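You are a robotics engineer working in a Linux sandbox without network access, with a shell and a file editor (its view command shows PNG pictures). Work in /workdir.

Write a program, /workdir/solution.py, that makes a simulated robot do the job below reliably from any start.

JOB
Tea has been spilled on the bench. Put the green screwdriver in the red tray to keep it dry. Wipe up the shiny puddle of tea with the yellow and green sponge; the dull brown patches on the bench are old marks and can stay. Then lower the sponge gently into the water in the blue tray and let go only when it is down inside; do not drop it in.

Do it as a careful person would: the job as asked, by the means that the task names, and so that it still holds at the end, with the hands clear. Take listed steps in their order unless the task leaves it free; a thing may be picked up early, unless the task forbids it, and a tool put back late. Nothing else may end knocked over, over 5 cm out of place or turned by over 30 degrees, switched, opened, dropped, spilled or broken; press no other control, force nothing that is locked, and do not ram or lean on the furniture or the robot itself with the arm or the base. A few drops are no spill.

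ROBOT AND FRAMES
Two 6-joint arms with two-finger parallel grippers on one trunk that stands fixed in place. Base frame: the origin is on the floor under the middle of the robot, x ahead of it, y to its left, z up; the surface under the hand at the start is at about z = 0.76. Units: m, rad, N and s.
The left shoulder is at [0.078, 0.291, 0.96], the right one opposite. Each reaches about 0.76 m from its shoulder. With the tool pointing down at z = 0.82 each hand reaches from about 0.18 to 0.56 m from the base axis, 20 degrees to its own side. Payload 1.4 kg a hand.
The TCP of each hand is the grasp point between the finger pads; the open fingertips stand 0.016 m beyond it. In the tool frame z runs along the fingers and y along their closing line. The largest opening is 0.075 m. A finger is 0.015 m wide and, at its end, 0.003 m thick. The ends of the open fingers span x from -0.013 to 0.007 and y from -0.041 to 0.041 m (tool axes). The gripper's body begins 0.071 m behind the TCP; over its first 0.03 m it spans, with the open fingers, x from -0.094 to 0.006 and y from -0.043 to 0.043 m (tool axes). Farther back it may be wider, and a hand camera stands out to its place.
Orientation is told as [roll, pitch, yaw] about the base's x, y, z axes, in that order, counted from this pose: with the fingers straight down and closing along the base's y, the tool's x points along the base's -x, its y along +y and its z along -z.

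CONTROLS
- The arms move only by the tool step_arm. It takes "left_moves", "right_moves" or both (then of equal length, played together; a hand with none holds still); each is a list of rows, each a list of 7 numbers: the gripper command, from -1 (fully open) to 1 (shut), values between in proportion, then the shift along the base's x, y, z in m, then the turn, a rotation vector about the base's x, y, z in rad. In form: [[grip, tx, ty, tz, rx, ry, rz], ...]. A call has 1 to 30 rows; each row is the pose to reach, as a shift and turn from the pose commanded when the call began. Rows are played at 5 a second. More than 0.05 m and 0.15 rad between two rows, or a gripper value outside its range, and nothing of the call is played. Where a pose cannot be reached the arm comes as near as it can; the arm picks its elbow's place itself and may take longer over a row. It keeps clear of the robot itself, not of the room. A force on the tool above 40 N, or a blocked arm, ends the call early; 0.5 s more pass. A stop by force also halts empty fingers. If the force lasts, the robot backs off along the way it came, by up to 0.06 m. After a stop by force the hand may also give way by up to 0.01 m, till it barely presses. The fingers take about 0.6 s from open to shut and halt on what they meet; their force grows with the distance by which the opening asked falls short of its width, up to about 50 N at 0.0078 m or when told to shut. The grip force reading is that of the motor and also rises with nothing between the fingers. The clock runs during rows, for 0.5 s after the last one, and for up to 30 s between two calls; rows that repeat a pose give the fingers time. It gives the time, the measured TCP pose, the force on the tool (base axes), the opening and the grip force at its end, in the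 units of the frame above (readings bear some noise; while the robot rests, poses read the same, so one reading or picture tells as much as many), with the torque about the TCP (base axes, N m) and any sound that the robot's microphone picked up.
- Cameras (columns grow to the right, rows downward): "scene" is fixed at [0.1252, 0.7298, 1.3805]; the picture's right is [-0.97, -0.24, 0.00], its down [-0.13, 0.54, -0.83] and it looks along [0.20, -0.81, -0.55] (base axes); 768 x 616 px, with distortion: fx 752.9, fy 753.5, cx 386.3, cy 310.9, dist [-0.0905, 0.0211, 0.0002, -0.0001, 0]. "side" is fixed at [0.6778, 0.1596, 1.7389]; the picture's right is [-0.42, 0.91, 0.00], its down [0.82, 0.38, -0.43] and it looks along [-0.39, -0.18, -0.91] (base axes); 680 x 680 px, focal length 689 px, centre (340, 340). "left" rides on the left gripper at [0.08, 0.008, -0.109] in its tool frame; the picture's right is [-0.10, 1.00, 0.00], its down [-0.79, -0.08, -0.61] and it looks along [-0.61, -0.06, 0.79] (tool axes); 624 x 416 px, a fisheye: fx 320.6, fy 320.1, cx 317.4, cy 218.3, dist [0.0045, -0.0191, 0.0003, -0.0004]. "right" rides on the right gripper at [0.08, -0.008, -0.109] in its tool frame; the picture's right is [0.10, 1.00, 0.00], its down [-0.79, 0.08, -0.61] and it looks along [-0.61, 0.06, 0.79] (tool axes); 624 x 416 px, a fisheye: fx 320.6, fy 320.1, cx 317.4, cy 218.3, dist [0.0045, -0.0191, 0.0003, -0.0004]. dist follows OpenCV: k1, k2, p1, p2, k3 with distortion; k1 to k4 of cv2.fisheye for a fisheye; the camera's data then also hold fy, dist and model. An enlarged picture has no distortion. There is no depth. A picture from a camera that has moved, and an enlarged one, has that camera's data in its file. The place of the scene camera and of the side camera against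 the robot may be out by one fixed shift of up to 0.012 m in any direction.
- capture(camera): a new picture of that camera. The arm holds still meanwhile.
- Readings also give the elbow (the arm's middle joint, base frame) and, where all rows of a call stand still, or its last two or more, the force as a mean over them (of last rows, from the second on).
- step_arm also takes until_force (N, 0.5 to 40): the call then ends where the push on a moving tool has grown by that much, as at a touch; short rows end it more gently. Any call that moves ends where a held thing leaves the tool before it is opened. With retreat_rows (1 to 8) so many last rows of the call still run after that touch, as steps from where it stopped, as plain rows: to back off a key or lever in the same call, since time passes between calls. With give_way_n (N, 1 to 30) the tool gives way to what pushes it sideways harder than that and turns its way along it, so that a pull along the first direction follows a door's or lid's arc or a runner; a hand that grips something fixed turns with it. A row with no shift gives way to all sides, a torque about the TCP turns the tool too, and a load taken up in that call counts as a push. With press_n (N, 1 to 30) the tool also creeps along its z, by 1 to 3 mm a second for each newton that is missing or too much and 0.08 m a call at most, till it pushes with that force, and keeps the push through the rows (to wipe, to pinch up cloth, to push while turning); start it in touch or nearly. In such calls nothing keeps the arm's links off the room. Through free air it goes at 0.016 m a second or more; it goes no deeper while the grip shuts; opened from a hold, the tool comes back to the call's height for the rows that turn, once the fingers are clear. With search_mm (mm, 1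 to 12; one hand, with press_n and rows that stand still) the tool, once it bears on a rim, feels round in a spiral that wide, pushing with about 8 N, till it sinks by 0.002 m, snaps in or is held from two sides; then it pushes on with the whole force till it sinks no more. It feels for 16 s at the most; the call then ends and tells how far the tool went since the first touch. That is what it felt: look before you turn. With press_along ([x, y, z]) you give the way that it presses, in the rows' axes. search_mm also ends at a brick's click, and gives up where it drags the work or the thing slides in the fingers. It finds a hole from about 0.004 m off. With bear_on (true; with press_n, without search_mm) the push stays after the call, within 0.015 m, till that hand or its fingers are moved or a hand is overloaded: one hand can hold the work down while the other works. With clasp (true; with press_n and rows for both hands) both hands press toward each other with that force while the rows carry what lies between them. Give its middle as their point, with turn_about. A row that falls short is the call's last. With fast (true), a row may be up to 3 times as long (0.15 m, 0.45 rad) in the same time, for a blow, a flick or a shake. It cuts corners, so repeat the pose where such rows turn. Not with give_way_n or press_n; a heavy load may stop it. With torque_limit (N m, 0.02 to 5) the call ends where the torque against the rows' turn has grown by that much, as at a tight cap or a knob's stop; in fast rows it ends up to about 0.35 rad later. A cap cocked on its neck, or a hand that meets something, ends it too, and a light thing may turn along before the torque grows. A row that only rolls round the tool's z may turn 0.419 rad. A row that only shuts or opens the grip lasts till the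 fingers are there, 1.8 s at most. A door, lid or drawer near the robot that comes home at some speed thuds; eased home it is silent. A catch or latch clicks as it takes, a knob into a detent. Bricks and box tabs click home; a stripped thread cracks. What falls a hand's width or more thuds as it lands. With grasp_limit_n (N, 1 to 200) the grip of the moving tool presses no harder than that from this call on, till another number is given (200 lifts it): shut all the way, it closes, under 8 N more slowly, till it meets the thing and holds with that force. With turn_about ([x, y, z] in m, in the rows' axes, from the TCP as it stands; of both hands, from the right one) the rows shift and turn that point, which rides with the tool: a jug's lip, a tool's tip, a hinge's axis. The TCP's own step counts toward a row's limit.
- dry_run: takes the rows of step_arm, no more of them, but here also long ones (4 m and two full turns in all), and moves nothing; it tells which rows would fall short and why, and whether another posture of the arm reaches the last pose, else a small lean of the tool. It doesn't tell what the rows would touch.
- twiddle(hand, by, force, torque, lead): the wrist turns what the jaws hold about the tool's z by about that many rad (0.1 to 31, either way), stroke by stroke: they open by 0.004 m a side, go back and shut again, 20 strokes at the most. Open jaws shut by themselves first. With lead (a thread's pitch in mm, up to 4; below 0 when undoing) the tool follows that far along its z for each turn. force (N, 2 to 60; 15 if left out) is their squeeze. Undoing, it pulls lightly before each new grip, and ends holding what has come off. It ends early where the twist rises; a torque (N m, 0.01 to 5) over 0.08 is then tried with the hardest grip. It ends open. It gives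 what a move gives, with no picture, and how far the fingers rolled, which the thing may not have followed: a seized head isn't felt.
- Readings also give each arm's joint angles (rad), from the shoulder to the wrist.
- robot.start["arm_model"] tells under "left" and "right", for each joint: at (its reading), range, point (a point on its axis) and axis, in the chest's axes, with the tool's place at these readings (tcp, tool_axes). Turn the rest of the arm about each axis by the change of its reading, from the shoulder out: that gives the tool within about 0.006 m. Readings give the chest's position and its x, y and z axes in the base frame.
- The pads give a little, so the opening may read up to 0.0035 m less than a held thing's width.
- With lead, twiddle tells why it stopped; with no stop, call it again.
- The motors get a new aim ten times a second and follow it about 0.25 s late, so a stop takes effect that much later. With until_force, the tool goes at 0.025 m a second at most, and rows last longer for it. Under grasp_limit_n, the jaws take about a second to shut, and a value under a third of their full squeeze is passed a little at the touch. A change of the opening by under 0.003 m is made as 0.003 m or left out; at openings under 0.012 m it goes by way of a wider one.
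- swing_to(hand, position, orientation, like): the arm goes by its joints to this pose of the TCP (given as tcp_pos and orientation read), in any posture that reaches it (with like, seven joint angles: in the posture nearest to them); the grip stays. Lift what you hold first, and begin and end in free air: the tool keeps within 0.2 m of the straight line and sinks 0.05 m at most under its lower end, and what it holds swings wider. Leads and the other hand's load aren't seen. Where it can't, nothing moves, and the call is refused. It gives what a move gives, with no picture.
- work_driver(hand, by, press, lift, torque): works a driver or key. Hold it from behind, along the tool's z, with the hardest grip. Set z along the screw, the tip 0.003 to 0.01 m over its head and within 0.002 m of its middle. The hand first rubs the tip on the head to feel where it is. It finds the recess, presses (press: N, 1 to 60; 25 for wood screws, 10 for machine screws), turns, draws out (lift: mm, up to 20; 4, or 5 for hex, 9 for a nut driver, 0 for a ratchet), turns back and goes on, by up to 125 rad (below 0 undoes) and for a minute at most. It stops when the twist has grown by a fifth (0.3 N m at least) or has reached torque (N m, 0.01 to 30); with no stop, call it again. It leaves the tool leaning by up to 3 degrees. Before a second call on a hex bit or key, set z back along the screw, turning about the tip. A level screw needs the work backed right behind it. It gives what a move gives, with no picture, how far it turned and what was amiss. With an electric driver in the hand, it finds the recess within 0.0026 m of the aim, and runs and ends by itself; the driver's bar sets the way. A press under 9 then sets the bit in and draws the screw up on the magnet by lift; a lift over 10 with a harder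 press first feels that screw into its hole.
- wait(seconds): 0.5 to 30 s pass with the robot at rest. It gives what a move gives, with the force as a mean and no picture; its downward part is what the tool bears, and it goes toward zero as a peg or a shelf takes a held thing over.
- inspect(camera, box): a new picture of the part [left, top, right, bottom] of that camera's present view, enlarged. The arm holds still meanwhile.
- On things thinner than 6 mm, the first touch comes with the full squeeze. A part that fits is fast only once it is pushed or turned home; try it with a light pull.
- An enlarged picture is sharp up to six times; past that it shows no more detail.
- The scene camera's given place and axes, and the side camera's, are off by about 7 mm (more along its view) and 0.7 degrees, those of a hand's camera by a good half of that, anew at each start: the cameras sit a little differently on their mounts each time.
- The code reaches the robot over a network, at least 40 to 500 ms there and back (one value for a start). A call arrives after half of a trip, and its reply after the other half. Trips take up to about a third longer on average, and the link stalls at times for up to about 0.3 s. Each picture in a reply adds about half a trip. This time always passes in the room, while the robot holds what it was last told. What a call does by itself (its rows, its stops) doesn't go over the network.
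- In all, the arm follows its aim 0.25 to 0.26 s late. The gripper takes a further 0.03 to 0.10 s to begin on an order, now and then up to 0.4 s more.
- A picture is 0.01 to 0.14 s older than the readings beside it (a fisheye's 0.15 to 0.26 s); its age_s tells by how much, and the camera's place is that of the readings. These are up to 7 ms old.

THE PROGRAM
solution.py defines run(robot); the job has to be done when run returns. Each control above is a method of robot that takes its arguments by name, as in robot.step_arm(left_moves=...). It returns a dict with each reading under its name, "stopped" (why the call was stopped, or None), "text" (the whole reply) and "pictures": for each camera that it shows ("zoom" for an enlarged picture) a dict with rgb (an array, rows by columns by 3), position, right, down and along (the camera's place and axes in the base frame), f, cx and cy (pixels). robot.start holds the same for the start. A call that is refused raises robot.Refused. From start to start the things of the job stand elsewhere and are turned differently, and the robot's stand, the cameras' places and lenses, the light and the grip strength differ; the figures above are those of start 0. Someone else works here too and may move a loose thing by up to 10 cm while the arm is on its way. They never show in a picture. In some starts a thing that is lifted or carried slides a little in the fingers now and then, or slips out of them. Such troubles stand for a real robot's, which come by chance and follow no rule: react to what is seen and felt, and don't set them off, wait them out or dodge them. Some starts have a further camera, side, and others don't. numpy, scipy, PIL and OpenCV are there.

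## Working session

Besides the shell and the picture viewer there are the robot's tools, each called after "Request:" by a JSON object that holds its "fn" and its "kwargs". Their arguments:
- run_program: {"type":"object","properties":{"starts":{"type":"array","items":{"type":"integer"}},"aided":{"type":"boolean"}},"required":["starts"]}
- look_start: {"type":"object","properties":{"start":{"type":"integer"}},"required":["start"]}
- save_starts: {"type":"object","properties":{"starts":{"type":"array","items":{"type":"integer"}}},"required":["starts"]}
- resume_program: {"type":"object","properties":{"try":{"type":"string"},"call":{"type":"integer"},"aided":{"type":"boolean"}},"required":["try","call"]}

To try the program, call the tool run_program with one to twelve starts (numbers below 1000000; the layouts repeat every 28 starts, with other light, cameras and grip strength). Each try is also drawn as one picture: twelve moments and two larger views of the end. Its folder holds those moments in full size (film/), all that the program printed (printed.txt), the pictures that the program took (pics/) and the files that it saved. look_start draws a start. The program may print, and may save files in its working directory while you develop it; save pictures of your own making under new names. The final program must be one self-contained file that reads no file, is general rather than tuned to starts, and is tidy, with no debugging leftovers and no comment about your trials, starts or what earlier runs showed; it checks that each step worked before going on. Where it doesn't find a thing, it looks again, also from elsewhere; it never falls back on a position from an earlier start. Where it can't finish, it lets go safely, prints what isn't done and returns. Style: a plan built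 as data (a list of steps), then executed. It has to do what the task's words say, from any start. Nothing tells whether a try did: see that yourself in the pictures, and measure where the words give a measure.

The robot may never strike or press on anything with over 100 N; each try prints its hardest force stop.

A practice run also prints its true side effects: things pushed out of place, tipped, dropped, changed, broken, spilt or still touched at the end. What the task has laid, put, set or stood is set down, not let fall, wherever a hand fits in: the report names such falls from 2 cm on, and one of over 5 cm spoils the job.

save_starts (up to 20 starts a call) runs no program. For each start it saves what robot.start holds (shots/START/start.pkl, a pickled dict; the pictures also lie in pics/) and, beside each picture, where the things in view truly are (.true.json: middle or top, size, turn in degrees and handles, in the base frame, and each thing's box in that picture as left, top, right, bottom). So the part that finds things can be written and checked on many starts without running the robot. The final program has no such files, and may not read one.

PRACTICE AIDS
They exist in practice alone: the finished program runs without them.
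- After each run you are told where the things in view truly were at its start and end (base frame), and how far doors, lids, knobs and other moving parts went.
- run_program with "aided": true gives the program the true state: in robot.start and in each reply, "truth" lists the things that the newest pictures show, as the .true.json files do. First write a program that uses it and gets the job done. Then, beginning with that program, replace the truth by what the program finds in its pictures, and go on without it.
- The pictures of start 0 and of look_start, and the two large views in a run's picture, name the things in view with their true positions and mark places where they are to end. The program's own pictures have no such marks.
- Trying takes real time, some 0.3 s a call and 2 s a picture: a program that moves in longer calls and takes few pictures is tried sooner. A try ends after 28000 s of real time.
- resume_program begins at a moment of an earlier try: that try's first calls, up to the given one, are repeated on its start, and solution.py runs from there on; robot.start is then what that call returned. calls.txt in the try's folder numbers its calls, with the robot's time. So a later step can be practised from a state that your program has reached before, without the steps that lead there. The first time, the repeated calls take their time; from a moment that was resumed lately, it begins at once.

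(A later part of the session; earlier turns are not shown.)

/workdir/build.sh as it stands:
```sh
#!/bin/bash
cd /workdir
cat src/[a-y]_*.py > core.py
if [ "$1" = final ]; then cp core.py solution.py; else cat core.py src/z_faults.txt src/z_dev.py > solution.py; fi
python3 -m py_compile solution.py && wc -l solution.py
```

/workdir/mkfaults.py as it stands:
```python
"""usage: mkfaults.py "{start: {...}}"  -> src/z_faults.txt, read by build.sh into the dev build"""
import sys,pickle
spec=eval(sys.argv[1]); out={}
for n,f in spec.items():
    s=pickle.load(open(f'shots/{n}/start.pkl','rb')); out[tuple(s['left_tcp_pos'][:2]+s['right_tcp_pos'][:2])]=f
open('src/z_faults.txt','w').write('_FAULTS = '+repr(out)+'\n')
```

Request:
{"fn": "run_program", "kwargs": {"starts": [3,9,11,14,19,2,23,0], "aided": true}}

```text
start 3: the program ran to its end; ended at 191 s after 110 calls; force stops 0; side effects: screwdriver green was dropped, not set down; terminal screwdriver was let fall 9 cm into its place; picture: runs/020_start3/film.png
truly, at the start (base frame, m): terminal screwdriver middle [0.318, -0.197, 0.768], turned -116.0 degrees; tray reject top [0.59, -0.01, 0.763], turned 0.0 degrees; sponge middle [0.404, 0.222, 0.776]; TO TEST tray middle [0.622, 0.203, 0.78], turned 130.0 degrees; lead plug middle [0.378, -0.131, 0.764], turned to 0.0 degrees (shut 0.0, open 75.0); lead cable middle [0.391, -0.182, 0.763], turned to -0.0 degrees (shut 0.0, open 75.0); output lead middle [0.408, -0.217, 0.763], turned -141.0 degrees; rubber band middle [0.421, -0.229, 0.761], turned -90.0 degrees; wire offcut middle [0.39, -0.277, 0.761], turned -90.0 degrees; wire offcut middle [0.379, -0.291, 0.761], turned -90.0 degrees; wire offcut middle [0.402, -0.276, 0.761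], turned -90.0 degrees; wire offcut middle [0.367, -0.312, 0.761], turned -90.0 degrees; lead plug middle [0.415, -0.301, 0.764], turned to -0.1 degrees (shut 0.0, open 75.0); crimping pliers middle [0.517, -0.17, 0.766], turned 12.0 degrees; lead plug middle [0.401, -0.337, 0.764], turned to -0.1 degrees (shut 0.0, open 75.0); wire offcut middle [0.36, -0.356, 0.761], turned -90.0 degrees
truly, at the end (base frame, m): terminal screwdriver middle [0.609, 0.043, 0.772], turned 171.0 degrees; tray reject top [0.59, -0.01, 0.763], turned 0.0 degrees; sponge middle [0.616, 0.218, 0.78]; TO TEST tray middle [0.622, 0.203, 0.78], turned 130.0 degrees; wire offcut middle [0.36, -0.356, 0.761], turned -90.0 degrees; wire offcut middle [0.367, -0.312, 0.761], turned -90.0 degrees; wire offcut middle [0.379, -0.291, 0.761], turned -90.0 degrees; lead plug middle [0.401, -0.337, 0.764], turned to -0.1 degrees (shut 0.0, open 75.0); wire offcut middle [0.39, -0.277, 0.761], turned -90.0 degrees; wire offcut middle [0.402, -0.276, 0.761], turned -90.0 degrees; lead plug middle [0.415, -0.301, 0.764], turned to -0.1 degrees (shut 0.0, open 75.0); lead cable middle [0.428, -0.352, 0.763], turned to -0.1 degrees (shut 0.0, open 75.0); lead cable middle [0.423, -0.385, 0.763], turned to -0.1 degrees (shut 0.0, open 75.0); wired led driver middle [0.386, -0.456, 0.77], turned 16.0 degrees; wired led driver middle [0.319, -0.488, 0.77], turned 16.0 degrees; wired led driver middle [0.355, -0.477, 0.77], turned 16.0 degrees
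truly, parts that move: lead plug turns from 0 (shut) to 75 (open) degrees: 0 at the start, 0 to 0 on the way, 0 at the end; lead cable turns from 0 (shut) to 75 (open) degrees: -0 at the start, -0 to -0 on the way, -0 at the end; lead plug turns from 0 (shut) to 75 (open) degrees: -0.1 at the start, -0.1 to -0.1 on the way, -0.1 at the end; lead plug turns from 0 (shut) to 75 (open) degrees: -0.1 at the start, -0.1 to -0.1 on the way, -0.1 at the end; lead cable turns from 0 (shut) to 75 (open) degrees: -0.1 at the start, -0.1 to -0.1 on the way, -0.1 at the end; lead cable turns from 0 (shut) to 75 (open) degrees: -0.1 at the start, -0.1 to -0.1 on the way, -0.1 at the end; lead cable turns from 0 (shut) to 75 (open) degrees: -0 at the start, -0 to -0 on the way, -0 at the end; crimping pliers handle turns from 0 (shut) to 32 (open) degrees: 0 at the start, 0 to 0 on the way, 0 at the end
INJECT drop [0.5973, -0.0093, 0.8753] / Setback: the screwdriver is not in the fingers / The screwdriver lies in the red tray where no hand fits; it is left there. t [188.8]

start 9: the program ran to its end; ended at 235 s after 174 calls; force stops 0; side effects: none; picture: runs/020_start9/film.png
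truly, at the start (base frame, m): terminal screwdriver middle [0.312, -0.235, 0.768], turned 90.0 degrees; tray reject top [0.64, -0.01, 0.763], turned 0.0 degrees; sponge middle [0.393, 0.234, 0.776]; TO TEST tray middle [0.706, 0.192, 0.78], turned 162.0 degrees; lead plug middle [0.428, -0.131, 0.764], turned to 0.0 degrees (shut 0.0, open 75.0); lead cable middle [0.441, -0.182, 0.763], turned to -0.0 degrees (shut 0.0, open 75.0); output lead middle [0.458, -0.217, 0.763], turned -141.0 degrees; rubber band middle [0.471, -0.229, 0.761], turned -90.0 degrees; wire offcut middle [0.44, -0.277, 0.761], turned -90.0 degrees; wire offcut middle [0.429, -0.291, 0.761], turned -90.0 degrees; wire offcut middle [0.452, -0.276, 0.761], turned -90.0 degrees; wire offcut middle [0.417, -0.312, 0.761], turned -90.0 degrees; lead plug middle [0.465, -0.301, 0.764], turned to -0.1 degrees (shut 0.0, open 75.0); crimping pliers middle [0.567, -0.17, 0.766], turned 12.0 degrees; lead plug middle [0.451, -0.337, 0.764], turned to -0.1 degrees (shut 0.0, open 75.0); crimping pliers handle middle [0.571, -0.198, 0.766], turned to 0.0 degrees (shut 0.0, open 32.0)
truly, at the end (base frame, m): terminal screwdriver middle [0.656, -0.003, 0.772], turned -2.0 degrees; tray reject top [0.642, -0.009, 0.763], turned 0.0 degrees; sponge middle [0.7, 0.196, 0.78]; TO TEST tray middle [0.706, 0.192, 0.78], turned 162.0 degrees; wire offcut middle [0.417, -0.312, 0.761], turned -90.0 degrees; wire offcut middle [0.429, -0.291, 0.761], turned -90.0 degrees; wire offcut middle [0.44, -0.277, 0.761], turned -90.0 degrees; lead plug middle [0.451, -0.337, 0.764], turned to -0.1 degrees (shut 0.0, open 75.0); wired led driver middle [0.334, -0.499, 0.77], turned 15.0 degrees; wire offcut middle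 [0.452, -0.276, 0.761], turned -90.0 degrees; wired led driver middle [0.369, -0.488, 0.77], turned 16.0 degrees; lead plug middle [0.465, -0.301, 0.764], turned to -0.1 degrees (shut 0.0, open 75.0); wired led driver middle [0.405, -0.477, 0.77], turned 16.0 degrees; terminal release button middle [0.332, -0.523, 0.779], slid to -0.0 (shut 0.0, open 0.002); terminal release button middle [0.368, -0.513, 0.779], slid to -0.0 (shut 0.0, open 0.002); wired led driver middle [0.436, -0.456, 0.77], turned 16.0 degrees
truly, parts that move: lead plug turns from 0 (shut) to 75 (open) degrees: 0 at the start, 0 to 0 on the way, 0 at the end; lead cable turns from 0 (shut) to 75 (open) degrees: -0 at the start, -0.1 to -0 on the way, -0 at the end; lead plug turns from 0 (shut) to 75 (open) degrees: -0.1 at the start, -0.1 to -0.1 on the way, -0.1 at the end; lead plug turns from 0 (shut) to 75 (open) degrees: -0.1 at the start, -0.1 to -0.1 on the way, -0.1 at the end; crimping pliers handle turns from 0 (shut) to 32 (open) degrees: 0 at the start, 0 to 0.1 on the way, 0 at the end; lead cable turns from 0 (shut) to 75 (open) degrees: -0.1 at the start, -0.1 to -0.1 on the way, -0.1 at the end; lead cable turns from 0 (shut) to 75 (open) degrees: -0.1 at the start, -0.1 to -0.1 on the way, -0.1 at the end; lead cable turns from 0 (shut) to 75 (open) degrees: -0 at the start, -0 to -0 on the way, -0 at the end
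Setback: the screwdriver has moved / INJECT drop [0.4753, -0.1929, 0.8746] / Setback: the screwdriver is not in the fingers t [234.3]

start 11: the program ran to its end; ended at 214 s after 168 calls; force stops 0; side effects: screwdriver green was dropped, not set down; terminal screwdriver was let fall 6 cm into its place; picture: runs/020_start11/film.png
truly, at the start (base frame, m): terminal screwdriver middle [0.252, -0.259, 0.768], turned -128.0 degrees; tray reject top [0.54, -0.01, 0.763], turned 0.0 degrees; sponge middle [0.322, 0.102, 0.776]; TO TEST tray middle [0.596, 0.211, 0.78], turned -133.0 degrees; lead plug middle [0.328, -0.131, 0.764], turned to 0.0 degrees (shut 0.0, open 75.0); lead cable middle [0.341, -0.182, 0.763], turned to -0.0 degrees (shut 0.0, open 75.0); output lead middle [0.358, -0.217, 0.763], turned -141.0 degrees; rubber band middle [0.371, -0.229, 0.761], turned -90.0 degrees; wire offcut middle [0.34, -0.277, 0.761], turned -90.0 degrees; wire offcut middle [0.352, -0.276, 0.761], turned -90.0 degrees; crimping pliers middle [0.467, -0.17, 0.766], turned 12.0 degrees; wire offcut middle [0.329, -0.291, 0.761], turned -90.0 degrees; crimping pliers handle middle [0.471, -0.198, 0.766], turned to 0.0 degrees (shut 0.0, open 32.0); wire offcut middle [0.317, -0.312, 0.761], turned -90.0 degrees; lead plug middle [0.365, -0.301, 0.764], turned to -0.1 degrees (shut 0.0, open 75.0); lead plug middle [0.351, -0.337, 0.764], turned to -0.1 degrees (shut 0.0, open 75.0)
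truly, at the end (base frame, m): terminal screwdriver middle [0.563, -0.024, 0.772], turned -30.0 degrees; tray reject top [0.545, -0.015, 0.763], turned 0.0 degrees; sponge middle [0.601, 0.209, 0.78]; TO TEST tray middle [0.596, 0.211, 0.78], turned -133.0 degrees; wire offcut middle [0.317, -0.312, 0.761], turned -90.0 degrees; wire offcut middle [0.31, -0.356, 0.761], turned -90.0 degrees; wire offcut middle [0.329, -0.291, 0.761], turned -90.0 degrees; lead plug middle [0.351, -0.337, 0.764], turned to -0.1 degrees (shut 0.0, open 75.0); wire offcut middle [0.34, -0.277, 0.761], turned -90.0 degrees; lead plug middle [0.365, -0.301, 0.764], turned to -0.1 degrees (shut 0.0, open 75.0); wire offcut middle [0.352, -0.276, 0.761], turned -90.0 degrees; lead cable middle [0.378, -0.352, 0.763], turned to -0.1 degrees (shut 0.0, open 75.0); lead cable middle [0.373, -0.385, 0.763], turned to -0.1 degrees (shut 0.0, open 75.0); output lead middle [0.399, -0.347, 0.762], turned -10.0 degrees; output lead middle [0.391, -0.389, 0.762], turned -153.0 degrees; lead plug middle [0.375, -0.42, 0.764], turned to -0.0 degrees (shut 0.0, open 75.0)
truly, parts that move: lead plug turns from 0 (shut) to 75 (open) degrees: 0 at the start, 0 to 0 on the way, 0 at the end; lead cable turns from 0 (shut) to 75 (open) degrees: -0 at the start, -0 to -0 on the way, -0 at the end; crimping pliers handle turns from 0 (shut) to 32 (open) degrees: 0 at the start, 0 to 0 on the way, 0 at the end; lead plug turns from 0 (shut) to 75 (open) degrees: -0.1 at the start, -0.1 to -0.1 on the way, -0.1 at the end; lead plug turns from 0 (shut) to 75 (open) degrees: -0.1 at the start, -0.1 to -0.1 on the way, -0.1 at the end; lead cable turns from 0 (shut) to 75 (open) degrees: -0.1 at the start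, -0.1 to -0.1 on the way, -0.1 at the end; lead cable turns from 0 (shut) to 75 (open) degrees: -0.1 at the start, -0.1 to -0.1 on the way, -0.1 at the end; lead plug turns from 0 (shut) to 75 (open) degrees: -0 at the start, -0 to -0 on the way, -0 at the end
Setback: the screwdriver has moved / INJECT drop [0.5432, 0.0048, 0.8467] / Setback: the screwdriver is not in the fingers t [213.7]

start 14: the program ran to its end; ended at 213 s after 151 calls; force stops 0; side effects: none; picture: runs/020_start14/film.png
truly, at the start (base frame, m): terminal screwdriver middle [0.314, -0.245, 0.768], turned -39.0 degrees; tray reject top [0.621, -0.069, 0.763], turned 174.0 degrees; sponge middle [0.336, 0.15, 0.776]; TO TEST tray middle [0.539, 0.13, 0.78], turned -3.0 degrees; lead plug middle [0.378, -0.181, 0.764], turned to 0.0 degrees (shut 0.0, open 75.0); lead cable middle [0.391, -0.232, 0.763], turned to -0.0 degrees (shut 0.0, open 75.0); output lead middle [0.408, -0.267, 0.763], turned -141.0 degrees; rubber band middle [0.421, -0.279, 0.761], turned -90.0 degrees; wire offcut middle [0.39, -0.327, 0.761], turned -90.0 degrees; wire offcut middle [0.402, -0.326, 0.761], turned -90.0 degrees; wire offcut middle [0.379, -0.341, 0.761], turned -90.0 degrees; wire offcut middle [0.367, -0.362, 0.761], turned -90.0 degrees; crimping pliers middle [0.517, -0.22, 0.766], turned 12.0 degrees; lead plug middle [0.415, -0.351, 0.764], turned to -0.1 degrees (shut 0.0, open 75.0); crimping pliers handle middle [0.521, -0.248, 0.766], turned to 0.0 degrees (shut 0.0, open 32.0); lead plug middle [0.401, -0.387, 0.764], turned to -0.1 degrees (shut 0.0, open 75.0)
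truly, at the end (base frame, m): terminal screwdriver middle [0.613, -0.057, 0.772], turned 130.0 degrees; tray reject top [0.622, -0.069, 0.763], turned 174.0 degrees; sponge middle [0.54, 0.128, 0.78]; TO TEST tray middle [0.539, 0.13, 0.78], turned -3.0 degrees; wire offcut middle [0.367, -0.362, 0.761], turned -90.0 degrees; wire offcut middle [0.379, -0.341, 0.761], turned -90.0 degrees; wire offcut middle [0.39, -0.327, 0.761], turned -90.0 degrees; wire offcut middle [0.36, -0.406, 0.761], turned -90.0 degrees; wire offcut middle [0.402, -0.326, 0.761], turned -90.0 degrees; lead plug middle [0.401, -0.387, 0.764], turned to -0.1 degrees (shut 0.0, open 75.0); lead plug middle [0.415, -0.351, 0.764], turned to -0.1 degrees (shut 0.0, open 75.0); output lead middle [0.408, -0.267, 0.763], turned -141.0 degrees; lead cable middle [0.391, -0.232, 0.763], turned to -0.0 degrees (shut 0.0, open 75.0); rubber band middle [0.421, -0.279, 0.761], turned -90.0 degrees; lead cable middle [0.428, -0.402, 0.763], turned to -0.1 degrees (shut 0.0, open 75.0); lead plug middle [0.378, -0.181, 0.764], turned to 0.0 degrees (shut 0.0, open 75.0)
truly, parts that move: lead plug turns from 0 (shut) to 75 (open) degrees: 0 at the start, 0 to 0 on the way, 0 at the end; lead cable turns from 0 (shut) to 75 (open) degrees: -0 at the start, -0 to -0 on the way, -0 at the end; lead plug turns from 0 (shut) to 75 (open) degrees: -0.1 at the start, -0.1 to -0.1 on the way, -0.1 at the end; crimping pliers handle turns from 0 (shut) to 32 (open) degrees: 0 at the start, 0 to 0 on the way, 0 at the end; lead plug turns from 0 (shut) to 75 (open) degrees: -0.1 at the start, -0.1 to -0.1 on the way, -0.1 at the end; lead cable turns from 0 (shut) to 75 (open) degrees: -0 at the start, -0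 to -0 on the way, -0 at the end; lead cable turns from 0 (shut) to 75 (open) degrees: -0.1 at the start, -0.1 to -0.1 on the way, -0.1 at the end; flat nose pliers handle turns from 0 (shut) to 32 (open) degrees: -0 at the start, -0 to -0 on the way, -0 at the end
INJECT drop [0.3923, -0.0011, 0.8779] / Setback: the sponge is not in the fingers t [212.3]

start 19: the program ran to its end; ended at 259 s after 168 calls; force stops 0; side effects: none; picture: runs/020_start19/film.png
truly, at the start (base frame, m): terminal screwdriver middle [0.288, -0.267, 0.768], turned -47.0 degrees; tray reject top [0.507, -0.012, 0.763], turned 175.0 degrees; sponge middle [0.275, 0.207, 0.776]; TO TEST tray middle [0.471, 0.214, 0.78], turned -82.0 degrees; lead plug middle [0.328, -0.131, 0.764], turned to 0.0 degrees (shut 0.0, open 75.0); lead cable middle [0.341, -0.182, 0.763], turned to -0.0 degrees (shut 0.0, open 75.0); output lead middle [0.358, -0.217, 0.763], turned -141.0 degrees; rubber band middle [0.371, -0.229, 0.761], turned -90.0 degrees; crimping pliers middle [0.467, -0.17, 0.766], turned 12.0 degrees; wire offcut middle [0.34, -0.277, 0.761], turned -90.0 degrees; wire offcut middle [0.352, -0.276, 0.761], turned -90.0 degrees; REJECT tray middle [0.507, -0.012, 0.78], turned 175.0 degrees; wire offcut middle [0.329, -0.291, 0.761], turned -90.0 degrees; crimping pliers handle middle [0.471, -0.198, 0.766], turned to 0.0 degrees (shut 0.0, open 32.0); lead plug middle [0.365, -0.301, 0.764], turned to -0.1 degrees (shut 0.0, open 75.0); wire offcut middle [0.317, -0.312, 0.761], turned -90.0 degrees
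truly, at the end (base frame, m): terminal screwdriver middle [0.512, -0.007, 0.772], turned -35.0 degrees; tray reject top [0.507, -0.013, 0.763], turned 175.0 degrees; sponge middle [0.474, 0.224, 0.78]; TO TEST tray middle [0.47, 0.214, 0.78], turned -82.0 degrees; wire offcut middle [0.317, -0.312, 0.761], turned -90.0 degrees; wire offcut middle [0.31, -0.356, 0.761], turned -90.0 degrees; wire offcut middle [0.329, -0.291, 0.761], turned -90.0 degrees; lead plug middle [0.351, -0.337, 0.764], turned to -0.1 degrees (shut 0.0, open 75.0); wire offcut middle [0.34, -0.277, 0.761], turned -90.0 degrees; lead plug middle [0.365, -0.301, 0.764], turned to -0.1 degrees (shut 0.0, open 75.0); wire offcut middle [0.352, -0.276, 0.761], turned -90.0 degrees; lead cable middle [0.378, -0.352, 0.763], turned to -0.1 degrees (shut 0.0, open 75.0); lead cable middle [0.373, -0.385, 0.763], turned to -0.1 degrees (shut 0.0, open 75.0); output lead middle [0.399, -0.347, 0.762], turned -10.0 degrees; output lead middle [0.391, -0.389, 0.762], turned -153.0 degrees; lead plug middle [0.375, -0.42, 0.764], turned to -0.0 degrees (shut 0.0, open 75.0)
truly, parts that move: lead plug turns from 0 (shut) to 75 (open) degrees: 0 at the start, 0 to 0 on the way, 0 at the end; lead cable turns from 0 (shut) to 75 (open) degrees: -0 at the start, -0 to -0 on the way, -0 at the end; crimping pliers handle turns from 0 (shut) to 32 (open) degrees: 0 at the start, 0 to 0 on the way, 0 at the end; lead plug turns from 0 (shut) to 75 (open) degrees: -0.1 at the start, -0.1 to -0.1 on the way, -0.1 at the end; lead plug turns from 0 (shut) to 75 (open) degrees: -0.1 at the start, -0.1 to -0.1 on the way, -0.1 at the end; lead cable turns from 0 (shut) to 75 (open) degrees: -0.1 at the start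, -0.1 to -0.1 on the way, -0.1 at the end; lead cable turns from 0 (shut) to 75 (open) degrees: -0.1 at the start, -0.1 to -0.1 on the way, -0.1 at the end; lead plug turns from 0 (shut) to 75 (open) degrees: -0 at the start, -0 to -0 on the way, -0 at the end
Setback: the screwdriver has moved / INJECT drop [0.3327, 0.0643, 0.8476] / Setback: the sponge is not in the fingers t [257.5]

start 2: the program ran to its end; ended at 196 s after 149 calls; force stops 0; side effects: none; picture: runs/020_start2/film.png
truly, at the start (base frame, m): terminal screwdriver middle [0.384, -0.101, 0.768], turned 4.0 degrees; tray reject top [0.581, 0.012, 0.763], turned -96.0 degrees; sponge middle [0.519, 0.213, 0.776]; TO TEST tray middle [0.738, 0.229, 0.78], turned 3.0 degrees; wired led driver middle [0.334, -0.499, 0.77], turned 15.0 degrees; wired led driver middle [0.369, -0.488, 0.77], turned 16.0 degrees; output lead middle [0.343, -0.54, 0.774], turned 15.0 degrees; wired led driver middle [0.405, -0.477, 0.77], turned 16.0 degrees; output lead middle [0.379, -0.528, 0.774], turned 16.0 degrees; wired led driver middle [0.436, -0.456, 0.77], turned 16.0 degrees; output lead middle [0.412, -0.52, 0.773], turned 16.0 degrees; lead cable middle [0.365, -0.571, 0.773], turned to 1.1 degrees (shut 0.0, open 75.0); lead cable middle [0.405, -0.556, 0.775], turned to 1.8 degrees (shut 0.0, open 75.0); output lead middle [0.441, -0.5, 0.774], turned 16.0 degrees; wire offcut middle [0.417, -0.312, 0.761], turned -90.0 degrees; lead cable middle [0.43, -0.555, 0.771], turned to 1.1 degrees (shut 0.0, open 75.0)
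truly, at the end (base frame, m): terminal screwdriver middle [0.59, 0.019, 0.772], turned 100.0 degrees; tray reject top [0.582, 0.013, 0.763], turned -96.0 degrees; sponge middle [0.731, 0.227, 0.78]; TO TEST tray middle [0.738, 0.229, 0.78], turned 3.0 degrees; wire offcut middle [0.417, -0.312, 0.761], turned -90.0 degrees; wire offcut middle [0.429, -0.291, 0.761], turned -90.0 degrees; wire offcut middle [0.441, -0.276, 0.761], turned -90.0 degrees; lead plug middle [0.451, -0.337, 0.764], turned to -0.1 degrees (shut 0.0, open 75.0); wire offcut middle [0.452, -0.276, 0.761], turned -90.0 degrees; lead plug middle [0.465, -0.3, 0.764], turned to -0.1 degrees (shut 0.0, open 75.0); wired led driver middle [0.334, -0.499, 0.77], turned 15.0 degrees; wired led driver middle [0.369, -0.488, 0.77], turned 16.0 degrees; wired led driver middle [0.405, -0.477, 0.77], turned 16.0 degrees; lead cable middle [0.478, -0.352, 0.763], turned to -0.1 degrees (shut 0.0, open 75.0); wired led driver middle [0.436, -0.456, 0.77], turned 16.0 degrees; terminal release button middle [0.368, -0.513, 0.779], slid to -0.0 (shut 0.0, open 0.002)
truly, parts that move: lead cable turns from 0 (shut) to 75 (open) degrees: 1.1 at the start, 1.1 to 1.1 on the way, 1.1 at the end; lead cable turns from 0 (shut) to 75 (open) degrees: 1.8 at the start, 1.8 to 1.8 on the way, 1.8 at the end; lead cable turns from 0 (shut) to 75 (open) degrees: 1.1 at the start, 1.1 to 1.1 on the way, 1.1 at the end; lead plug turns from 0 (shut) to 75 (open) degrees: -0.1 at the start, -0.1 to -0.1 on the way, -0.1 at the end; lead plug turns from 0 (shut) to 75 (open) degrees: -0.1 at the start, -0.1 to -0.1 on the way, -0.1 at the end; lead cable turns from 0 (shut) to 75 (open) degrees: -0.1 at the start,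 -0.1 to -0.1 on the way, -0.1 at the end; lead cable turns from 0 (shut) to 75 (open) degrees: -0.1 at the start, -0.1 to -0.1 on the way, -0.1 at the end; terminal release button slides from 0 (shut) to 2 (open) mm: -0 at the start, -0 to -0 on the way, -0 at the end
INJECT drop [0.5094, 0.22, 0.8423] / Setback: the sponge is not in the fingers t [195.7]

start 23: the program ran to its end; ended at 311 s after 182 calls; force stops 0; side effects: none; picture: runs/020_start23/film.png
truly, at the start (base frame, m): terminal screwdriver middle [0.349, -0.083, 0.768], turned 59.0 degrees; tray reject top [0.679, 0.043, 0.763], turned 177.0 degrees; sponge middle [0.39, 0.303, 0.776]; TO TEST tray middle [0.658, 0.238, 0.78], turned 10.0 degrees; lead plug middle [0.428, -0.081, 0.764], turned to 0.0 degrees (shut 0.0, open 75.0); lead cable middle [0.441, -0.132, 0.763], turned to -0.0 degrees (shut 0.0, open 75.0); output lead middle [0.458, -0.167, 0.763], turned -141.0 degrees; rubber band middle [0.471, -0.179, 0.761], turned -90.0 degrees; wire offcut middle [0.44, -0.227, 0.761], turned -90.0 degrees; wire offcut middle [0.429, -0.241, 0.761], turned -90.0 degrees; wire offcut middle [0.452, -0.226, 0.761], turned -90.0 degrees; wire offcut middle [0.417, -0.262, 0.761], turned -90.0 degrees; lead plug middle [0.465, -0.251, 0.764], turned to -0.1 degrees (shut 0.0, open 75.0); wire offcut middle [0.41, -0.306, 0.761], turned -90.0 degrees; lead plug middle [0.451, -0.287, 0.764], turned to -0.1 degrees (shut 0.0, open 75.0); crimping pliers middle [0.567, -0.12, 0.766], turned 12.0 degrees
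truly, at the end (base frame, m): terminal screwdriver middle [0.675, 0.017, 0.772], turned -149.0 degrees; tray reject top [0.688, 0.041, 0.763], turned 177.0 degrees; sponge middle [0.648, 0.235, 0.78]; TO TEST tray middle [0.658, 0.238, 0.78], turned 10.0 degrees; wired led driver middle [0.334, -0.449, 0.77], turned 15.0 degrees; wired led driver middle [0.369, -0.438, 0.77], turned 16.0 degrees; terminal release button middle [0.332, -0.473, 0.779], slid to -0.0 (shut 0.0, open 0.002); wire offcut middle [0.41, -0.306, 0.761], turned -90.0 degrees; terminal release button middle [0.368, -0.463, 0.779], slid to -0.0 (shut 0.0, open 0.002); wired led driver middle [0.405, -0.427, 0.77], turned 16.0 degrees; wire offcut middle [0.417, -0.262, 0.761], turned -90.0 degrees; wired led driver middle [0.436, -0.406, 0.77], turned 16.0 degrees; output lead middle [0.343, -0.49, 0.774], turned 15.0 degrees; output lead middle [0.379, -0.479, 0.774], turned 16.0 degrees; lead plug middle [0.451, -0.287, 0.764], turned to -0.1 degrees (shut 0.0, open 75.0); wire offcut middle [0.429, -0.241, 0.761], turned -90.0 degrees
truly, parts that move: lead plug turns from 0 (shut) to 75 (open) degrees: 0 at the start, 0 to 0 on the way, 0 at the end; lead cable turns from 0 (shut) to 75 (open) degrees: -0 at the start, -0 to -0 on the way, -0 at the end; lead plug turns from 0 (shut) to 75 (open) degrees: -0.1 at the start, -0.1 to -0.1 on the way, -0.1 at the end; lead plug turns from 0 (shut) to 75 (open) degrees: -0.1 at the start, -0.1 to -0.1 on the way, -0.1 at the end; terminal release button slides from 0 (shut) to 2 (open) mm: -0 at the start, -0 to -0 on the way, -0 at the end; lead plug turns from 0 (shut) to 75 (open) degrees: -0.1 at the start, -0.1 to 0 on the way, -0.1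 at the end; crimping pliers handle turns from 0 (shut) to 32 (open) degrees: 0 at the start, 0 to 0 on the way, 0 at the end
INJECT drop [0.3411, -0.0997, 0.8661] / Setback: the screwdriver is not in the fingers / INJECT drop [0.3949, 0.1693, 0.8718] / Setback: the sponge is not in the fingers t [307.9]

start 0: the program ran to its end; ended at 195 s after 118 calls; force stops 0; side effects: none; picture: runs/020_start0/film.png
truly, at the start (base frame, m): terminal screwdriver middle [0.257, -0.161, 0.768], turned 83.0 degrees; tray reject top [0.637, -0.02, 0.763], turned -5.0 degrees; sponge middle [0.304, 0.175, 0.776]; TO TEST tray middle [0.488, 0.185, 0.78], turned 179.0 degrees; lead plug middle [0.328, -0.131, 0.764], turned to 0.0 degrees (shut 0.0, open 75.0); lead cable middle [0.341, -0.182, 0.763], turned to -0.0 degrees (shut 0.0, open 75.0); output lead middle [0.358, -0.217, 0.763], turned -141.0 degrees; rubber band middle [0.371, -0.229, 0.761], turned -90.0 degrees; crimping pliers middle [0.467, -0.17, 0.766], turned 12.0 degrees; wire offcut middle [0.341, -0.276, 0.761], turned -90.0 degrees; wire offcut middle [0.352, -0.276, 0.761], turned -90.0 degrees; wire offcut middle [0.329, -0.291, 0.761], turned -90.0 degrees; crimping pliers handle middle [0.471, -0.198, 0.766], turned to 0.0 degrees (shut 0.0, open 32.0); wire offcut middle [0.317, -0.312, 0.761], turned -90.0 degrees; lead plug middle [0.365, -0.3, 0.764], turned to -0.1 degrees (shut 0.0, open 75.0); lead plug middle [0.351, -0.337, 0.764], turned to -0.1 degrees (shut 0.0, open 75.0)
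truly, at the end (base frame, m): terminal screwdriver middle [0.661, -0.006, 0.772], turned 5.0 degrees; tray reject top [0.64, -0.018, 0.763], turned -5.0 degrees; sponge middle [0.47, 0.184, 0.78]; TO TEST tray middle [0.488, 0.185, 0.78], turned 179.0 degrees; wire offcut middle [0.317, -0.312, 0.761], turned -90.0 degrees; wire offcut middle [0.31, -0.355, 0.761], turned -90.0 degrees; wire offcut middle [0.329, -0.291, 0.761], turned -90.0 degrees; lead plug middle [0.351, -0.337, 0.764], turned to -0.1 degrees (shut 0.0, open 75.0); wire offcut middle [0.341, -0.276, 0.761], turned -90.0 degrees; lead plug middle [0.365, -0.3, 0.764], turned to -0.1 degrees (shut 0.0, open 75.0); wire offcut middle [0.352, -0.276, 0.761], turned -90.0 degrees; lead cable middle [0.378, -0.352, 0.763], turned to -0.1 degrees (shut 0.0, open 75.0); lead cable middle [0.373, -0.385, 0.763], turned to -0.1 degrees (shut 0.0, open 75.0); output lead middle [0.399, -0.347, 0.762], turned -10.0 degrees; output lead middle [0.391, -0.389, 0.762], turned -153.0 degrees; lead plug middle [0.375, -0.42, 0.764], turned to -0.0 degrees (shut 0.0, open 75.0)
truly, parts that move: lead plug turns from 0 (shut) to 75 (open) degrees: 0 at the start, 0 to 0 on the way, 0 at the end; lead cable turns from 0 (shut) to 75 (open) degrees: -0 at the start, -0 to -0 on the way, -0 at the end; crimping pliers handle turns from 0 (shut) to 32 (open) degrees: 0 at the start, 0 to 0 on the way, 0 at the end; lead plug turns from 0 (shut) to 75 (open) degrees: -0.1 at the start, -0.1 to -0.1 on the way, -0.1 at the end; lead plug turns from 0 (shut) to 75 (open) degrees: -0.1 at the start, -0.1 to -0.1 on the way, -0.1 at the end; lead cable turns from 0 (shut) to 75 (open) degrees: -0.1 at the start, -0.1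 to -0.1 on the way, -0.1 at the end; lead cable turns from 0 (shut) to 75 (open) degrees: -0.1 at the start, -0.1 to -0.1 on the way, -0.1 at the end; lead cable turns from 0 (shut) to 75 (open) degrees: -0 at the start, -0 to -0 on the way, -0 at the end
INJECT drop [0.2479, -0.2099, 0.8595] / Setback: the screwdriver is not in the fingers t [194.5]
```

```bash
cd /workdir && sed -n '/INJECT/,/Done: put/p' runs/020_start11/dev.txt | cut -c1-230; grep -B3 "has moved" runs/020_start{9,11,19}/dev.txt | cut -c1-220
```

```text
INJECT drop [0.5432, 0.0048, 0.8467]
   #47 t60.9 r x6  p[0.5432, 0.0048, 0.8467] F[1.6, 0.4, 0.9] w0.0 g38.2 STOP the held thing left the tool 
Setback: the screwdriver is not in the fingers
   #48 t65.1 r x18  p[0.2857, -0.3258, 0.9674] F[2.0, 0.4, -0.2] w0.075 g0.1  
  look #52 red:sSlr e6,-0,0 | blu:sSl e6,1,0 | spo:sSlr e4,1,0 | scr:sSr e4,3,2 | lE [-2.1  1.2 -1. ] [2. 1. 2.] | rE [ 1.  -0.3 -0.4] [ 4. -2.  5.]
   #55 t71.3 l x13  p[0.5364, 0.0605, 0.86] F[-3.4, 2.2, 0.5] w0.075 g0.0  
  look #58 red:sSl e6,-0,-0 | blu:sSl e6,1,0 | spo:sS e5,1,0 | scr:sSl e5,1,2 | lE [ 0.7  1.2 -1.7] [ 7.  9. -6.]
   #59 t74.7 l x6  p[0.5612, 0.0281, 0.8132] F[-7.2, 4.7, 1.0] w0.0267 g0.0  
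  look #62 red:sSl e6,-0,-0 | blu:sSl e6,0,0 | spo:sS e5,1,0 | scr:sl e6,1,2 | lE [ 1.1  1.4 -1.5] [ 8. 10. -7.]
   #63 t77.6 l x3  p[0.5625, 0.0265, 0.8138] F[-5.6, 2.9, 0.1] w0.0267 g0.0  
   #64 t79.5 l x6 {'until_force': 18} p[0.5727, 0.0187, 0.7953] F[-5.9, 3.9, 1.0] w0.0267 g0.0  
   #65 t81.3 l x6 {'press_n': 2, 'press_along': [0, 0, -1]} p[0.5769, 0.016, 0.7911] F[-1.4, 2.0, 3.0] w0.0267 g0.0  
   #66 t82.9 l x5 {'press_n': 2, 'press_along': [0, 0, -1]} p[0.5788, 0.0147, 0.791] F[-2.9, 2.0, 3.8] w0.0267 g0.0  
   #67 t85.5 l x8 {'grasp_limit_n': 35} p[0.5796, 0.0141, 0.7903] F[-1.9, 1.3, 5.0] w0.0167 g32.5  
   #68 t87.7 l x8  p[0.5699, 0.0201, 0.84] F[-0.1, 1.8, -3.1] w0.0167 g32.7  
   #69 t89.2 l x5  p[0.5702, 0.0199, 0.8723] F[-0.3, 0.6, -1.8] w0.0167 g32.4  
  look #72 red:sSl e6,-1,-0 | blu:sSl e6,1,0 | spo:sS e5,1,0 | lE [ 0.9  1.3 -1.5] [ 7.  9. -7.] | held est [0.597 0.007 0.851] tilt [-1. -1.] true [0.593, 0.003, 0.85] [0.835, 0.865] 117
   #73 t92.7 l x6  p[0.5257, -0.0112, 0.8791] F[0.9, -0.7, -2.1] w0.0167 g32.1  
  look #76 red:sSl e6,-0,-0 | blu:sSl e7,1,0 | spo:s e5,1,0 | lE [ 1.5  1.7 -1.8] [ 7. 10. -8.] | held est [ 0.559 -0.014  0.858] tilt [-1.  1.] true [0.558, -0.017, 0.857] [0.842, 0.871] 119
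   #77 t95.9 l x6  p[0.5241, -0.0123, 0.8518] F[3.3, -2.1, -0.1] w0.0167 g31.9  
  look #80 red:sSl e6,-0,-0 | blu:sSl e6,1,0 | spo:s e5,1,0 | lE [ 1.7  1.9 -1.8] [ 8. 10. -8.] | held est [ 0.559 -0.015  0.831] tilt [ 0. -0.] true [0.557, -0.018, 0.831] [0.818, 0.844] 118
   #81 t102.4 l x22 {'press_n': 2, 'press_along': [0, 0, -1]} p[0.5261, -0.0138, 0.7919] F[0.3, 0.7, 2.1] w0.0165 g31.1  
   #82 t104.0 l x5 {'press_n': 2, 'press_along': [0, 0, -1]} p[0.5284, -0.016, 0.7916] F[-1.4, 2.2, 4.5] w0.0165 g31.6  
  look #85 red:sSl e6,-0,-0 | blu:sS e6,1,0 | spo:s e5,1,0 | lE [ 1.7  1.7 -1.9] [ 8. 10. -8.] | held est [ 0.564 -0.019  0.772] tilt [ 2. -0.] true [0.563, -0.021, 0.773] [0.76, 0.785] 118
   #86 t107.0 l x4  p[0.5298, -0.0154, 0.7921] F[-3.0, 2.4, 4.4] w0.0304 g0.0  
   #87 t110.2 l x13  p[0.5066, -0.0108, 0.888] F[0.3, 0.5, -2.3] w0.0305 g0.1  
  look #90 red:sSl e6,0,0 | blu:sSl e6,1,0 | spo:s e5,1,0 | scr:sl e5,0,1 | lE [ 1.9  1.7 -1.9] [ 6. 11. -9.]
   #91 t115.4 l x13  p[0.2835, 0.3374, 0.9875] F[1.8, -0.6, -0.8] w0.075 g0.0  
  look #95 red:sSlr e6,0,0 | blu:sSl e6,2,0 | spo:sSlr e5,2,0 | scr:sSlr e4,1,1 | lE [-2.1  1.1 -1.2] [5. 1. 2.] | rE [ 0.9 -0.4 -0.5] [ 3. -2.  5.]
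Done: put the screwdriver in the red tray
runs/020_start9/dev.txt-  look #13 red:sS e3,-4,-0 | blu:sS e4,-3,0 | spo:sS e2,-1,0 | scr:sSr e-0,-7,1 | rE [ 1.4  2.4 -0.1] [ 0.  5. -3.]
runs/020_start9/dev.txt-   #14 t19.1 r x5  p[0.3128, -0.2964, 0.8054] F[-0.8, -0.3, 1.8] w0.0749 g0.0  
runs/020_start9/dev.txt-  look #17 red:sS e4,-3,-0 | blu:sS e5,-3,0 | spo:sS e3,-1,0 | scr:sr e0,-4,2 | rE [ 2.5  2.5 -0.5] [ 1.  1. -3.]
runs/020_start9/dev.txt:Setback: the screwdriver has moved
--
runs/020_start11/dev.txt-  look #11 red:sSr e6,-0,-0 | blu:sS e6,1,0 | spo:sSr e4,1,0 | scr:sr e3,1,0 | rE [ 1.4 -0.5 -1.3] [ 0. -2. -0.]
runs/020_start11/dev.txt-   #12 t17.5 r x5  p[0.2719, -0.2338, 0.8068] F[-0.3, 0.3, 1.9] w0.075 g0.1  
runs/020_start11/dev.txt-  look #15 red:sS e6,-1,-0 | blu:sS e6,1,0 | spo:sS e5,1,0 | scr:sr e4,-1,-1 | rE [ 1.4 -0.4 -1.1] [ 1. -2.  0.]
runs/020_start11/dev.txt:Setback: the screwdriver has moved
--
runs/020_start19/dev.txt-  look #11 red:sSr e3,3,-0 | blu:sS e2,4,1 | spo:sS e0,4,0 | scr:sSr e2,3,0 | rE [-0.6  1.6  2.9] [-0.  1. -3.]
runs/020_start19/dev.txt-   #12 t20.1 r x5  p[0.2704, -0.2429, 0.8092] F[-1.0, -0.5, 1.7] w0.0749 g0.0  
runs/020_start19/dev.txt-  look #15 red:sSr e3,3,-0 | blu:sS e2,4,1 | spo:sS e0,4,0 | scr:sSr e2,3,-0 | rE [-0.   1.5  3. ] [-0.  1. -3.]
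runs/020_start19/dev.txt:Setback: the screwdriver has moved
```

```bash
cd /workdir && python3 mkfaults.py "{s:{'noside':1} for s in (29,30,37,41,43,45,48,50,52,54,55,59)}" && ./build.sh
```

```text
1436 solution.py
```

Request:
{"fn": "run_program", "kwargs": {"starts": [29,30,37,41,43,45,48,50,52,54,55,59], "aided": true}}

```text
start 29: the program ran to its end; ended at 176 s after 120 calls; force stops 0; side effects: none; picture: runs/021_start29/film.png
truly, at the start (base frame, m): terminal screwdriver middle [0.311, -0.23, 0.768], turned 78.0 degrees; tray reject top [0.617, -0.061, 0.763], turned -177.0 degrees; sponge middle [0.432, 0.088, 0.776]; TO TEST tray middle [0.604, 0.133, 0.78], turned -14.0 degrees; lead plug middle [0.378, -0.181, 0.764], turned to 0.0 degrees (shut 0.0, open 75.0); lead cable middle [0.391, -0.232, 0.763], turned to -0.0 degrees (shut 0.0, open 75.0); output lead middle [0.408, -0.267, 0.763], turned -141.0 degrees; rubber band middle [0.421, -0.279, 0.761], turned -90.0 degrees; wire offcut middle [0.39, -0.327, 0.761], turned -90.0 degrees; wire offcut middle [0.402, -0.326, 0.761], turned -90.0 degrees; wire offcut middle [0.379, -0.341, 0.761], turned -90.0 degrees; crimping pliers middle [0.517, -0.22, 0.766], turned 12.0 degrees; wire offcut middle [0.367, -0.362, 0.761], turned -90.0 degrees; lead plug middle [0.415, -0.351, 0.764], turned to -0.1 degrees (shut 0.0, open 75.0); crimping pliers handle middle [0.521, -0.248, 0.766], turned to 0.0 degrees (shut 0.0, open 32.0); lead plug middle [0.401, -0.387, 0.764], turned to -0.1 degrees (shut 0.0, open 75.0)
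truly, at the end (base frame, m): terminal screwdriver middle [0.644, -0.038, 0.772], turned 3.0 degrees; tray reject top [0.625, -0.061, 0.763], turned -177.0 degrees; sponge middle [0.604, 0.138, 0.78]; TO TEST tray middle [0.604, 0.133, 0.78], turned -14.0 degrees; wire offcut middle [0.367, -0.362, 0.761], turned -90.0 degrees; wire offcut middle [0.379, -0.341, 0.761], turned -90.0 degrees; wire offcut middle [0.39, -0.327, 0.761], turned -90.0 degrees; wire offcut middle [0.36, -0.406, 0.761], turned -90.0 degrees; wire offcut middle [0.402, -0.326, 0.761], turned -90.0 degrees; lead plug middle [0.401, -0.387, 0.764], turned to -0.1 degrees (shut 0.0, open 75.0); lead plug middle [0.415, -0.351, 0.764], turned to -0.1 degrees (shut 0.0, open 75.0); output lead middle [0.407, -0.268, 0.763], turned -132.0 degrees; lead cable middle [0.384, -0.236, 0.763], turned to -0.0 degrees (shut 0.0, open 75.0); rubber band middle [0.421, -0.279, 0.761], turned -90.0 degrees; lead cable middle [0.428, -0.402, 0.763], turned to -0.1 degrees (shut 0.0, open 75.0); lead plug middle [0.363, -0.187, 0.764], turned to 0.0 degrees (shut 0.0, open 75.0)
truly, parts that move: lead plug turns from 0 (shut) to 75 (open) degrees: 0 at the start, 0 to 0 on the way, 0 at the end; lead cable turns from 0 (shut) to 75 (open) degrees: -0 at the start, -0 to -0 on the way, -0 at the end; lead plug turns from 0 (shut) to 75 (open) degrees: -0.1 at the start, -0.1 to -0.1 on the way, -0.1 at the end; crimping pliers handle turns from 0 (shut) to 32 (open) degrees: 0 at the start, 0 to 0 on the way, 0 at the end; lead plug turns from 0 (shut) to 75 (open) degrees: -0.1 at the start, -0.1 to -0.1 on the way, -0.1 at the end; lead cable turns from 0 (shut) to 75 (open) degrees: -0 at the start, -0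 to -0 on the way, -0 at the end; lead cable turns from 0 (shut) to 75 (open) degrees: -0.1 at the start, -0.1 to -0.1 on the way, -0.1 at the end; lead cable turns from 0 (shut) to 75 (open) degrees: -0.1 at the start, -0.1 to -0.1 on the way, -0.1 at the end
Setback: the screwdriver has moved t [175.5]

start 30: the program ran to its end; ended at 152 s after 102 calls; force stops 0; side effects: none; picture: runs/021_start30/film.png
truly, at the start (base frame, m): terminal screwdriver middle [0.384, -0.101, 0.768], turned 4.0 degrees; tray reject top [0.581, 0.012, 0.763], turned -96.0 degrees; sponge middle [0.519, 0.213, 0.776]; TO TEST tray middle [0.738, 0.229, 0.78], turned 3.0 degrees; wired led driver middle [0.334, -0.499, 0.77], turned 15.0 degrees; wired led driver middle [0.369, -0.488, 0.77], turned 16.0 degrees; output lead middle [0.342, -0.54, 0.774], turned 15.0 degrees; wired led driver middle [0.405, -0.477, 0.77], turned 16.0 degrees; output lead middle [0.379, -0.529, 0.774], turned 16.0 degrees; wired led driver middle [0.436, -0.456, 0.77], turned 16.0 degrees; output lead middle [0.412, -0.52, 0.773], turned 16.0 degrees; wire offcut middle [0.41, -0.356, 0.761], turned -90.0 degrees; lead cable middle [0.365, -0.571, 0.773], turned to 1.1 degrees (shut 0.0, open 75.0); lead cable middle [0.405, -0.556, 0.775], turned to 1.8 degrees (shut 0.0, open 75.0); output lead middle [0.441, -0.5, 0.774], turned 16.0 degrees; wire offcut middle [0.417, -0.312, 0.761], turned -90.0 degrees
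truly, at the end (base frame, m): terminal screwdriver middle [0.584, 0.014, 0.772], turned 102.0 degrees; tray reject top [0.583, 0.014, 0.763], turned -95.0 degrees; sponge middle [0.719, 0.228, 0.78]; TO TEST tray middle [0.738, 0.229, 0.78], turned 3.0 degrees; wire offcut middle [0.41, -0.356, 0.761], turned -90.0 degrees; wire offcut middle [0.417, -0.312, 0.761], turned -90.0 degrees; wire offcut middle [0.429, -0.291, 0.761], turned -90.0 degrees; lead plug middle [0.451, -0.337, 0.764], turned to -0.1 degrees (shut 0.0, open 75.0); wire offcut middle [0.44, -0.277, 0.761], turned -90.0 degrees; wired led driver middle [0.334, -0.499, 0.77], turned 15.0 degrees; wired led driver middle [0.369, -0.488, 0.77], turned 16.0 degrees; wire offcut middle [0.452, -0.276, 0.761], turned -90.0 degrees; lead plug middle [0.465, -0.301, 0.764], turned to -0.1 degrees (shut 0.0, open 75.0); wired led driver middle [0.405, -0.477, 0.77], turned 16.0 degrees; terminal release button middle [0.332, -0.523, 0.779], slid to -0.0 (shut 0.0, open 0.002); terminal release button middle [0.368, -0.513, 0.779], slid to -0.0 (shut 0.0, open 0.002)
truly, parts that move: lead cable turns from 0 (shut) to 75 (open) degrees: 1.1 at the start, 1.1 to 1.1 on the way, 1.1 at the end; lead cable turns from 0 (shut) to 75 (open) degrees: 1.8 at the start, 1.8 to 1.8 on the way, 1.8 at the end; lead plug turns from 0 (shut) to 75 (open) degrees: -0.1 at the start, -0.1 to -0.1 on the way, -0.1 at the end; lead plug turns from 0 (shut) to 75 (open) degrees: -0.1 at the start, -0.1 to -0.1 on the way, -0.1 at the end; lead cable turns from 0 (shut) to 75 (open) degrees: -0.1 at the start, -0.1 to -0 on the way, -0 at the end; terminal release button slides from 0 (shut) to 2 (open) mm: -0 at the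 start, -0 to -0 on the way, -0 at the end; lead plug turns from 0 (shut) to 75 (open) degrees: 0 at the start, 0 to 0 on the way, 0 at the end; crimping pliers handle turns from 0 (shut) to 32 (open) degrees: 0 at the start, 0 to 0 on the way, 0 at the end
 t [151.2]

start 37: the program ran to its end; ended at 180 s after 117 calls; force stops 0; side effects: none; picture: runs/021_start37/film.png
truly, at the start (base frame, m): terminal screwdriver middle [0.312, -0.235, 0.768], turned 90.0 degrees; tray reject top [0.64, -0.01, 0.763], turned 0.0 degrees; sponge middle [0.393, 0.234, 0.776]; TO TEST tray middle [0.706, 0.192, 0.78], turned 162.0 degrees; lead plug middle [0.428, -0.131, 0.764], turned to 0.0 degrees (shut 0.0, open 75.0); lead cable middle [0.441, -0.182, 0.763], turned to -0.0 degrees (shut 0.0, open 75.0); output lead middle [0.458, -0.217, 0.763], turned -141.0 degrees; rubber band middle [0.471, -0.229, 0.761], turned -90.0 degrees; wire offcut middle [0.44, -0.277, 0.761], turned -90.0 degrees; wire offcut middle [0.429, -0.291, 0.761], turned -90.0 degrees; wire offcut middle [0.452, -0.276, 0.761], turned -90.0 degrees; wire offcut middle [0.417, -0.312, 0.761], turned -90.0 degrees; lead plug middle [0.465, -0.301, 0.764], turned to -0.1 degrees (shut 0.0, open 75.0); crimping pliers middle [0.567, -0.17, 0.766], turned 12.0 degrees; wire offcut middle [0.41, -0.356, 0.761], turned -90.0 degrees; lead plug middle [0.451, -0.337, 0.764], turned to -0.1 degrees (shut 0.0, open 75.0)
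truly, at the end (base frame, m): terminal screwdriver middle [0.648, 0.016, 0.772], turned 149.0 degrees; tray reject top [0.648, -0.006, 0.763], turned 0.0 degrees; sponge middle [0.695, 0.197, 0.78]; TO TEST tray middle [0.706, 0.192, 0.78], turned 162.0 degrees; wire offcut middle [0.41, -0.356, 0.761], turned -90.0 degrees; wire offcut middle [0.417, -0.312, 0.761], turned -90.0 degrees; wire offcut middle [0.429, -0.291, 0.761], turned -90.0 degrees; wire offcut middle [0.44, -0.277, 0.761], turned -90.0 degrees; lead plug middle [0.451, -0.337, 0.764], turned to -0.1 degrees (shut 0.0, open 75.0); wired led driver middle [0.334, -0.499, 0.77], turned 15.0 degrees; wired led driver middle [0.369, -0.488, 0.77], turned 16.0 degrees; wire offcut middle [0.452, -0.276, 0.761], turned -90.0 degrees; lead plug middle [0.465, -0.301, 0.764], turned to -0.1 degrees (shut 0.0, open 75.0); terminal release button middle [0.332, -0.523, 0.779], slid to -0.0 (shut 0.0, open 0.002); wired led driver middle [0.405, -0.477, 0.77], turned 16.0 degrees; terminal release button middle [0.368, -0.513, 0.779], slid to -0.0 (shut 0.0, open 0.002)
truly, parts that move: lead plug turns from 0 (shut) to 75 (open) degrees: 0 at the start, 0 to 0 on the way, 0 at the end; lead cable turns from 0 (shut) to 75 (open) degrees: -0 at the start, -0.1 to -0 on the way, -0 at the end; lead plug turns from 0 (shut) to 75 (open) degrees: -0.1 at the start, -0.1 to -0.1 on the way, -0.1 at the end; lead plug turns from 0 (shut) to 75 (open) degrees: -0.1 at the start, -0.1 to -0.1 on the way, -0.1 at the end; terminal release button slides from 0 (shut) to 2 (open) mm: -0 at the start, -0 to -0 on the way, -0 at the end; lead cable turns from 0 (shut) to 75 (open) degrees: -0.1 at the start, -0.1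 to -0.1 on the way, -0.1 at the end; lead cable turns from 0 (shut) to 75 (open) degrees: -0.1 at the start, -0.1 to -0.1 on the way, -0.1 at the end; lead cable turns from 0 (shut) to 75 (open) degrees: -0 at the start, -0 to -0 on the way, -0 at the end
Setback: the screwdriver has moved t [178.9]

start 41: the program ran to its end; ended at 166 s after 103 calls; force stops 0; side effects: none; picture: runs/021_start41/film.png
truly, at the start (base frame, m): terminal screwdriver middle [0.314, -0.107, 0.768], turned 95.0 degrees; tray reject top [0.64, -0.01, 0.763], turned 0.0 degrees; sponge middle [0.381, 0.216, 0.776]; TO TEST tray middle [0.627, 0.186, 0.78], turned 160.0 degrees; lead plug middle [0.428, -0.131, 0.764], turned to 0.0 degrees (shut 0.0, open 75.0); lead cable middle [0.441, -0.182, 0.763], turned to -0.0 degrees (shut 0.0, open 75.0); output lead middle [0.458, -0.217, 0.763], turned -141.0 degrees; rubber band middle [0.471, -0.229, 0.761], turned -90.0 degrees; wire offcut middle [0.44, -0.277, 0.761], turned -90.0 degrees; wire offcut middle [0.429, -0.291, 0.761], turned -90.0 degrees; wire offcut middle [0.452, -0.276, 0.761], turned -90.0 degrees; wire offcut middle [0.417, -0.312, 0.761], turned -90.0 degrees; lead plug middle [0.465, -0.301, 0.764], turned to -0.1 degrees (shut 0.0, open 75.0); wire offcut middle [0.41, -0.356, 0.761], turned -90.0 degrees; lead plug middle [0.451, -0.337, 0.764], turned to -0.1 degrees (shut 0.0, open 75.0); crimping pliers middle [0.567, -0.17, 0.766], turned 12.0 degrees
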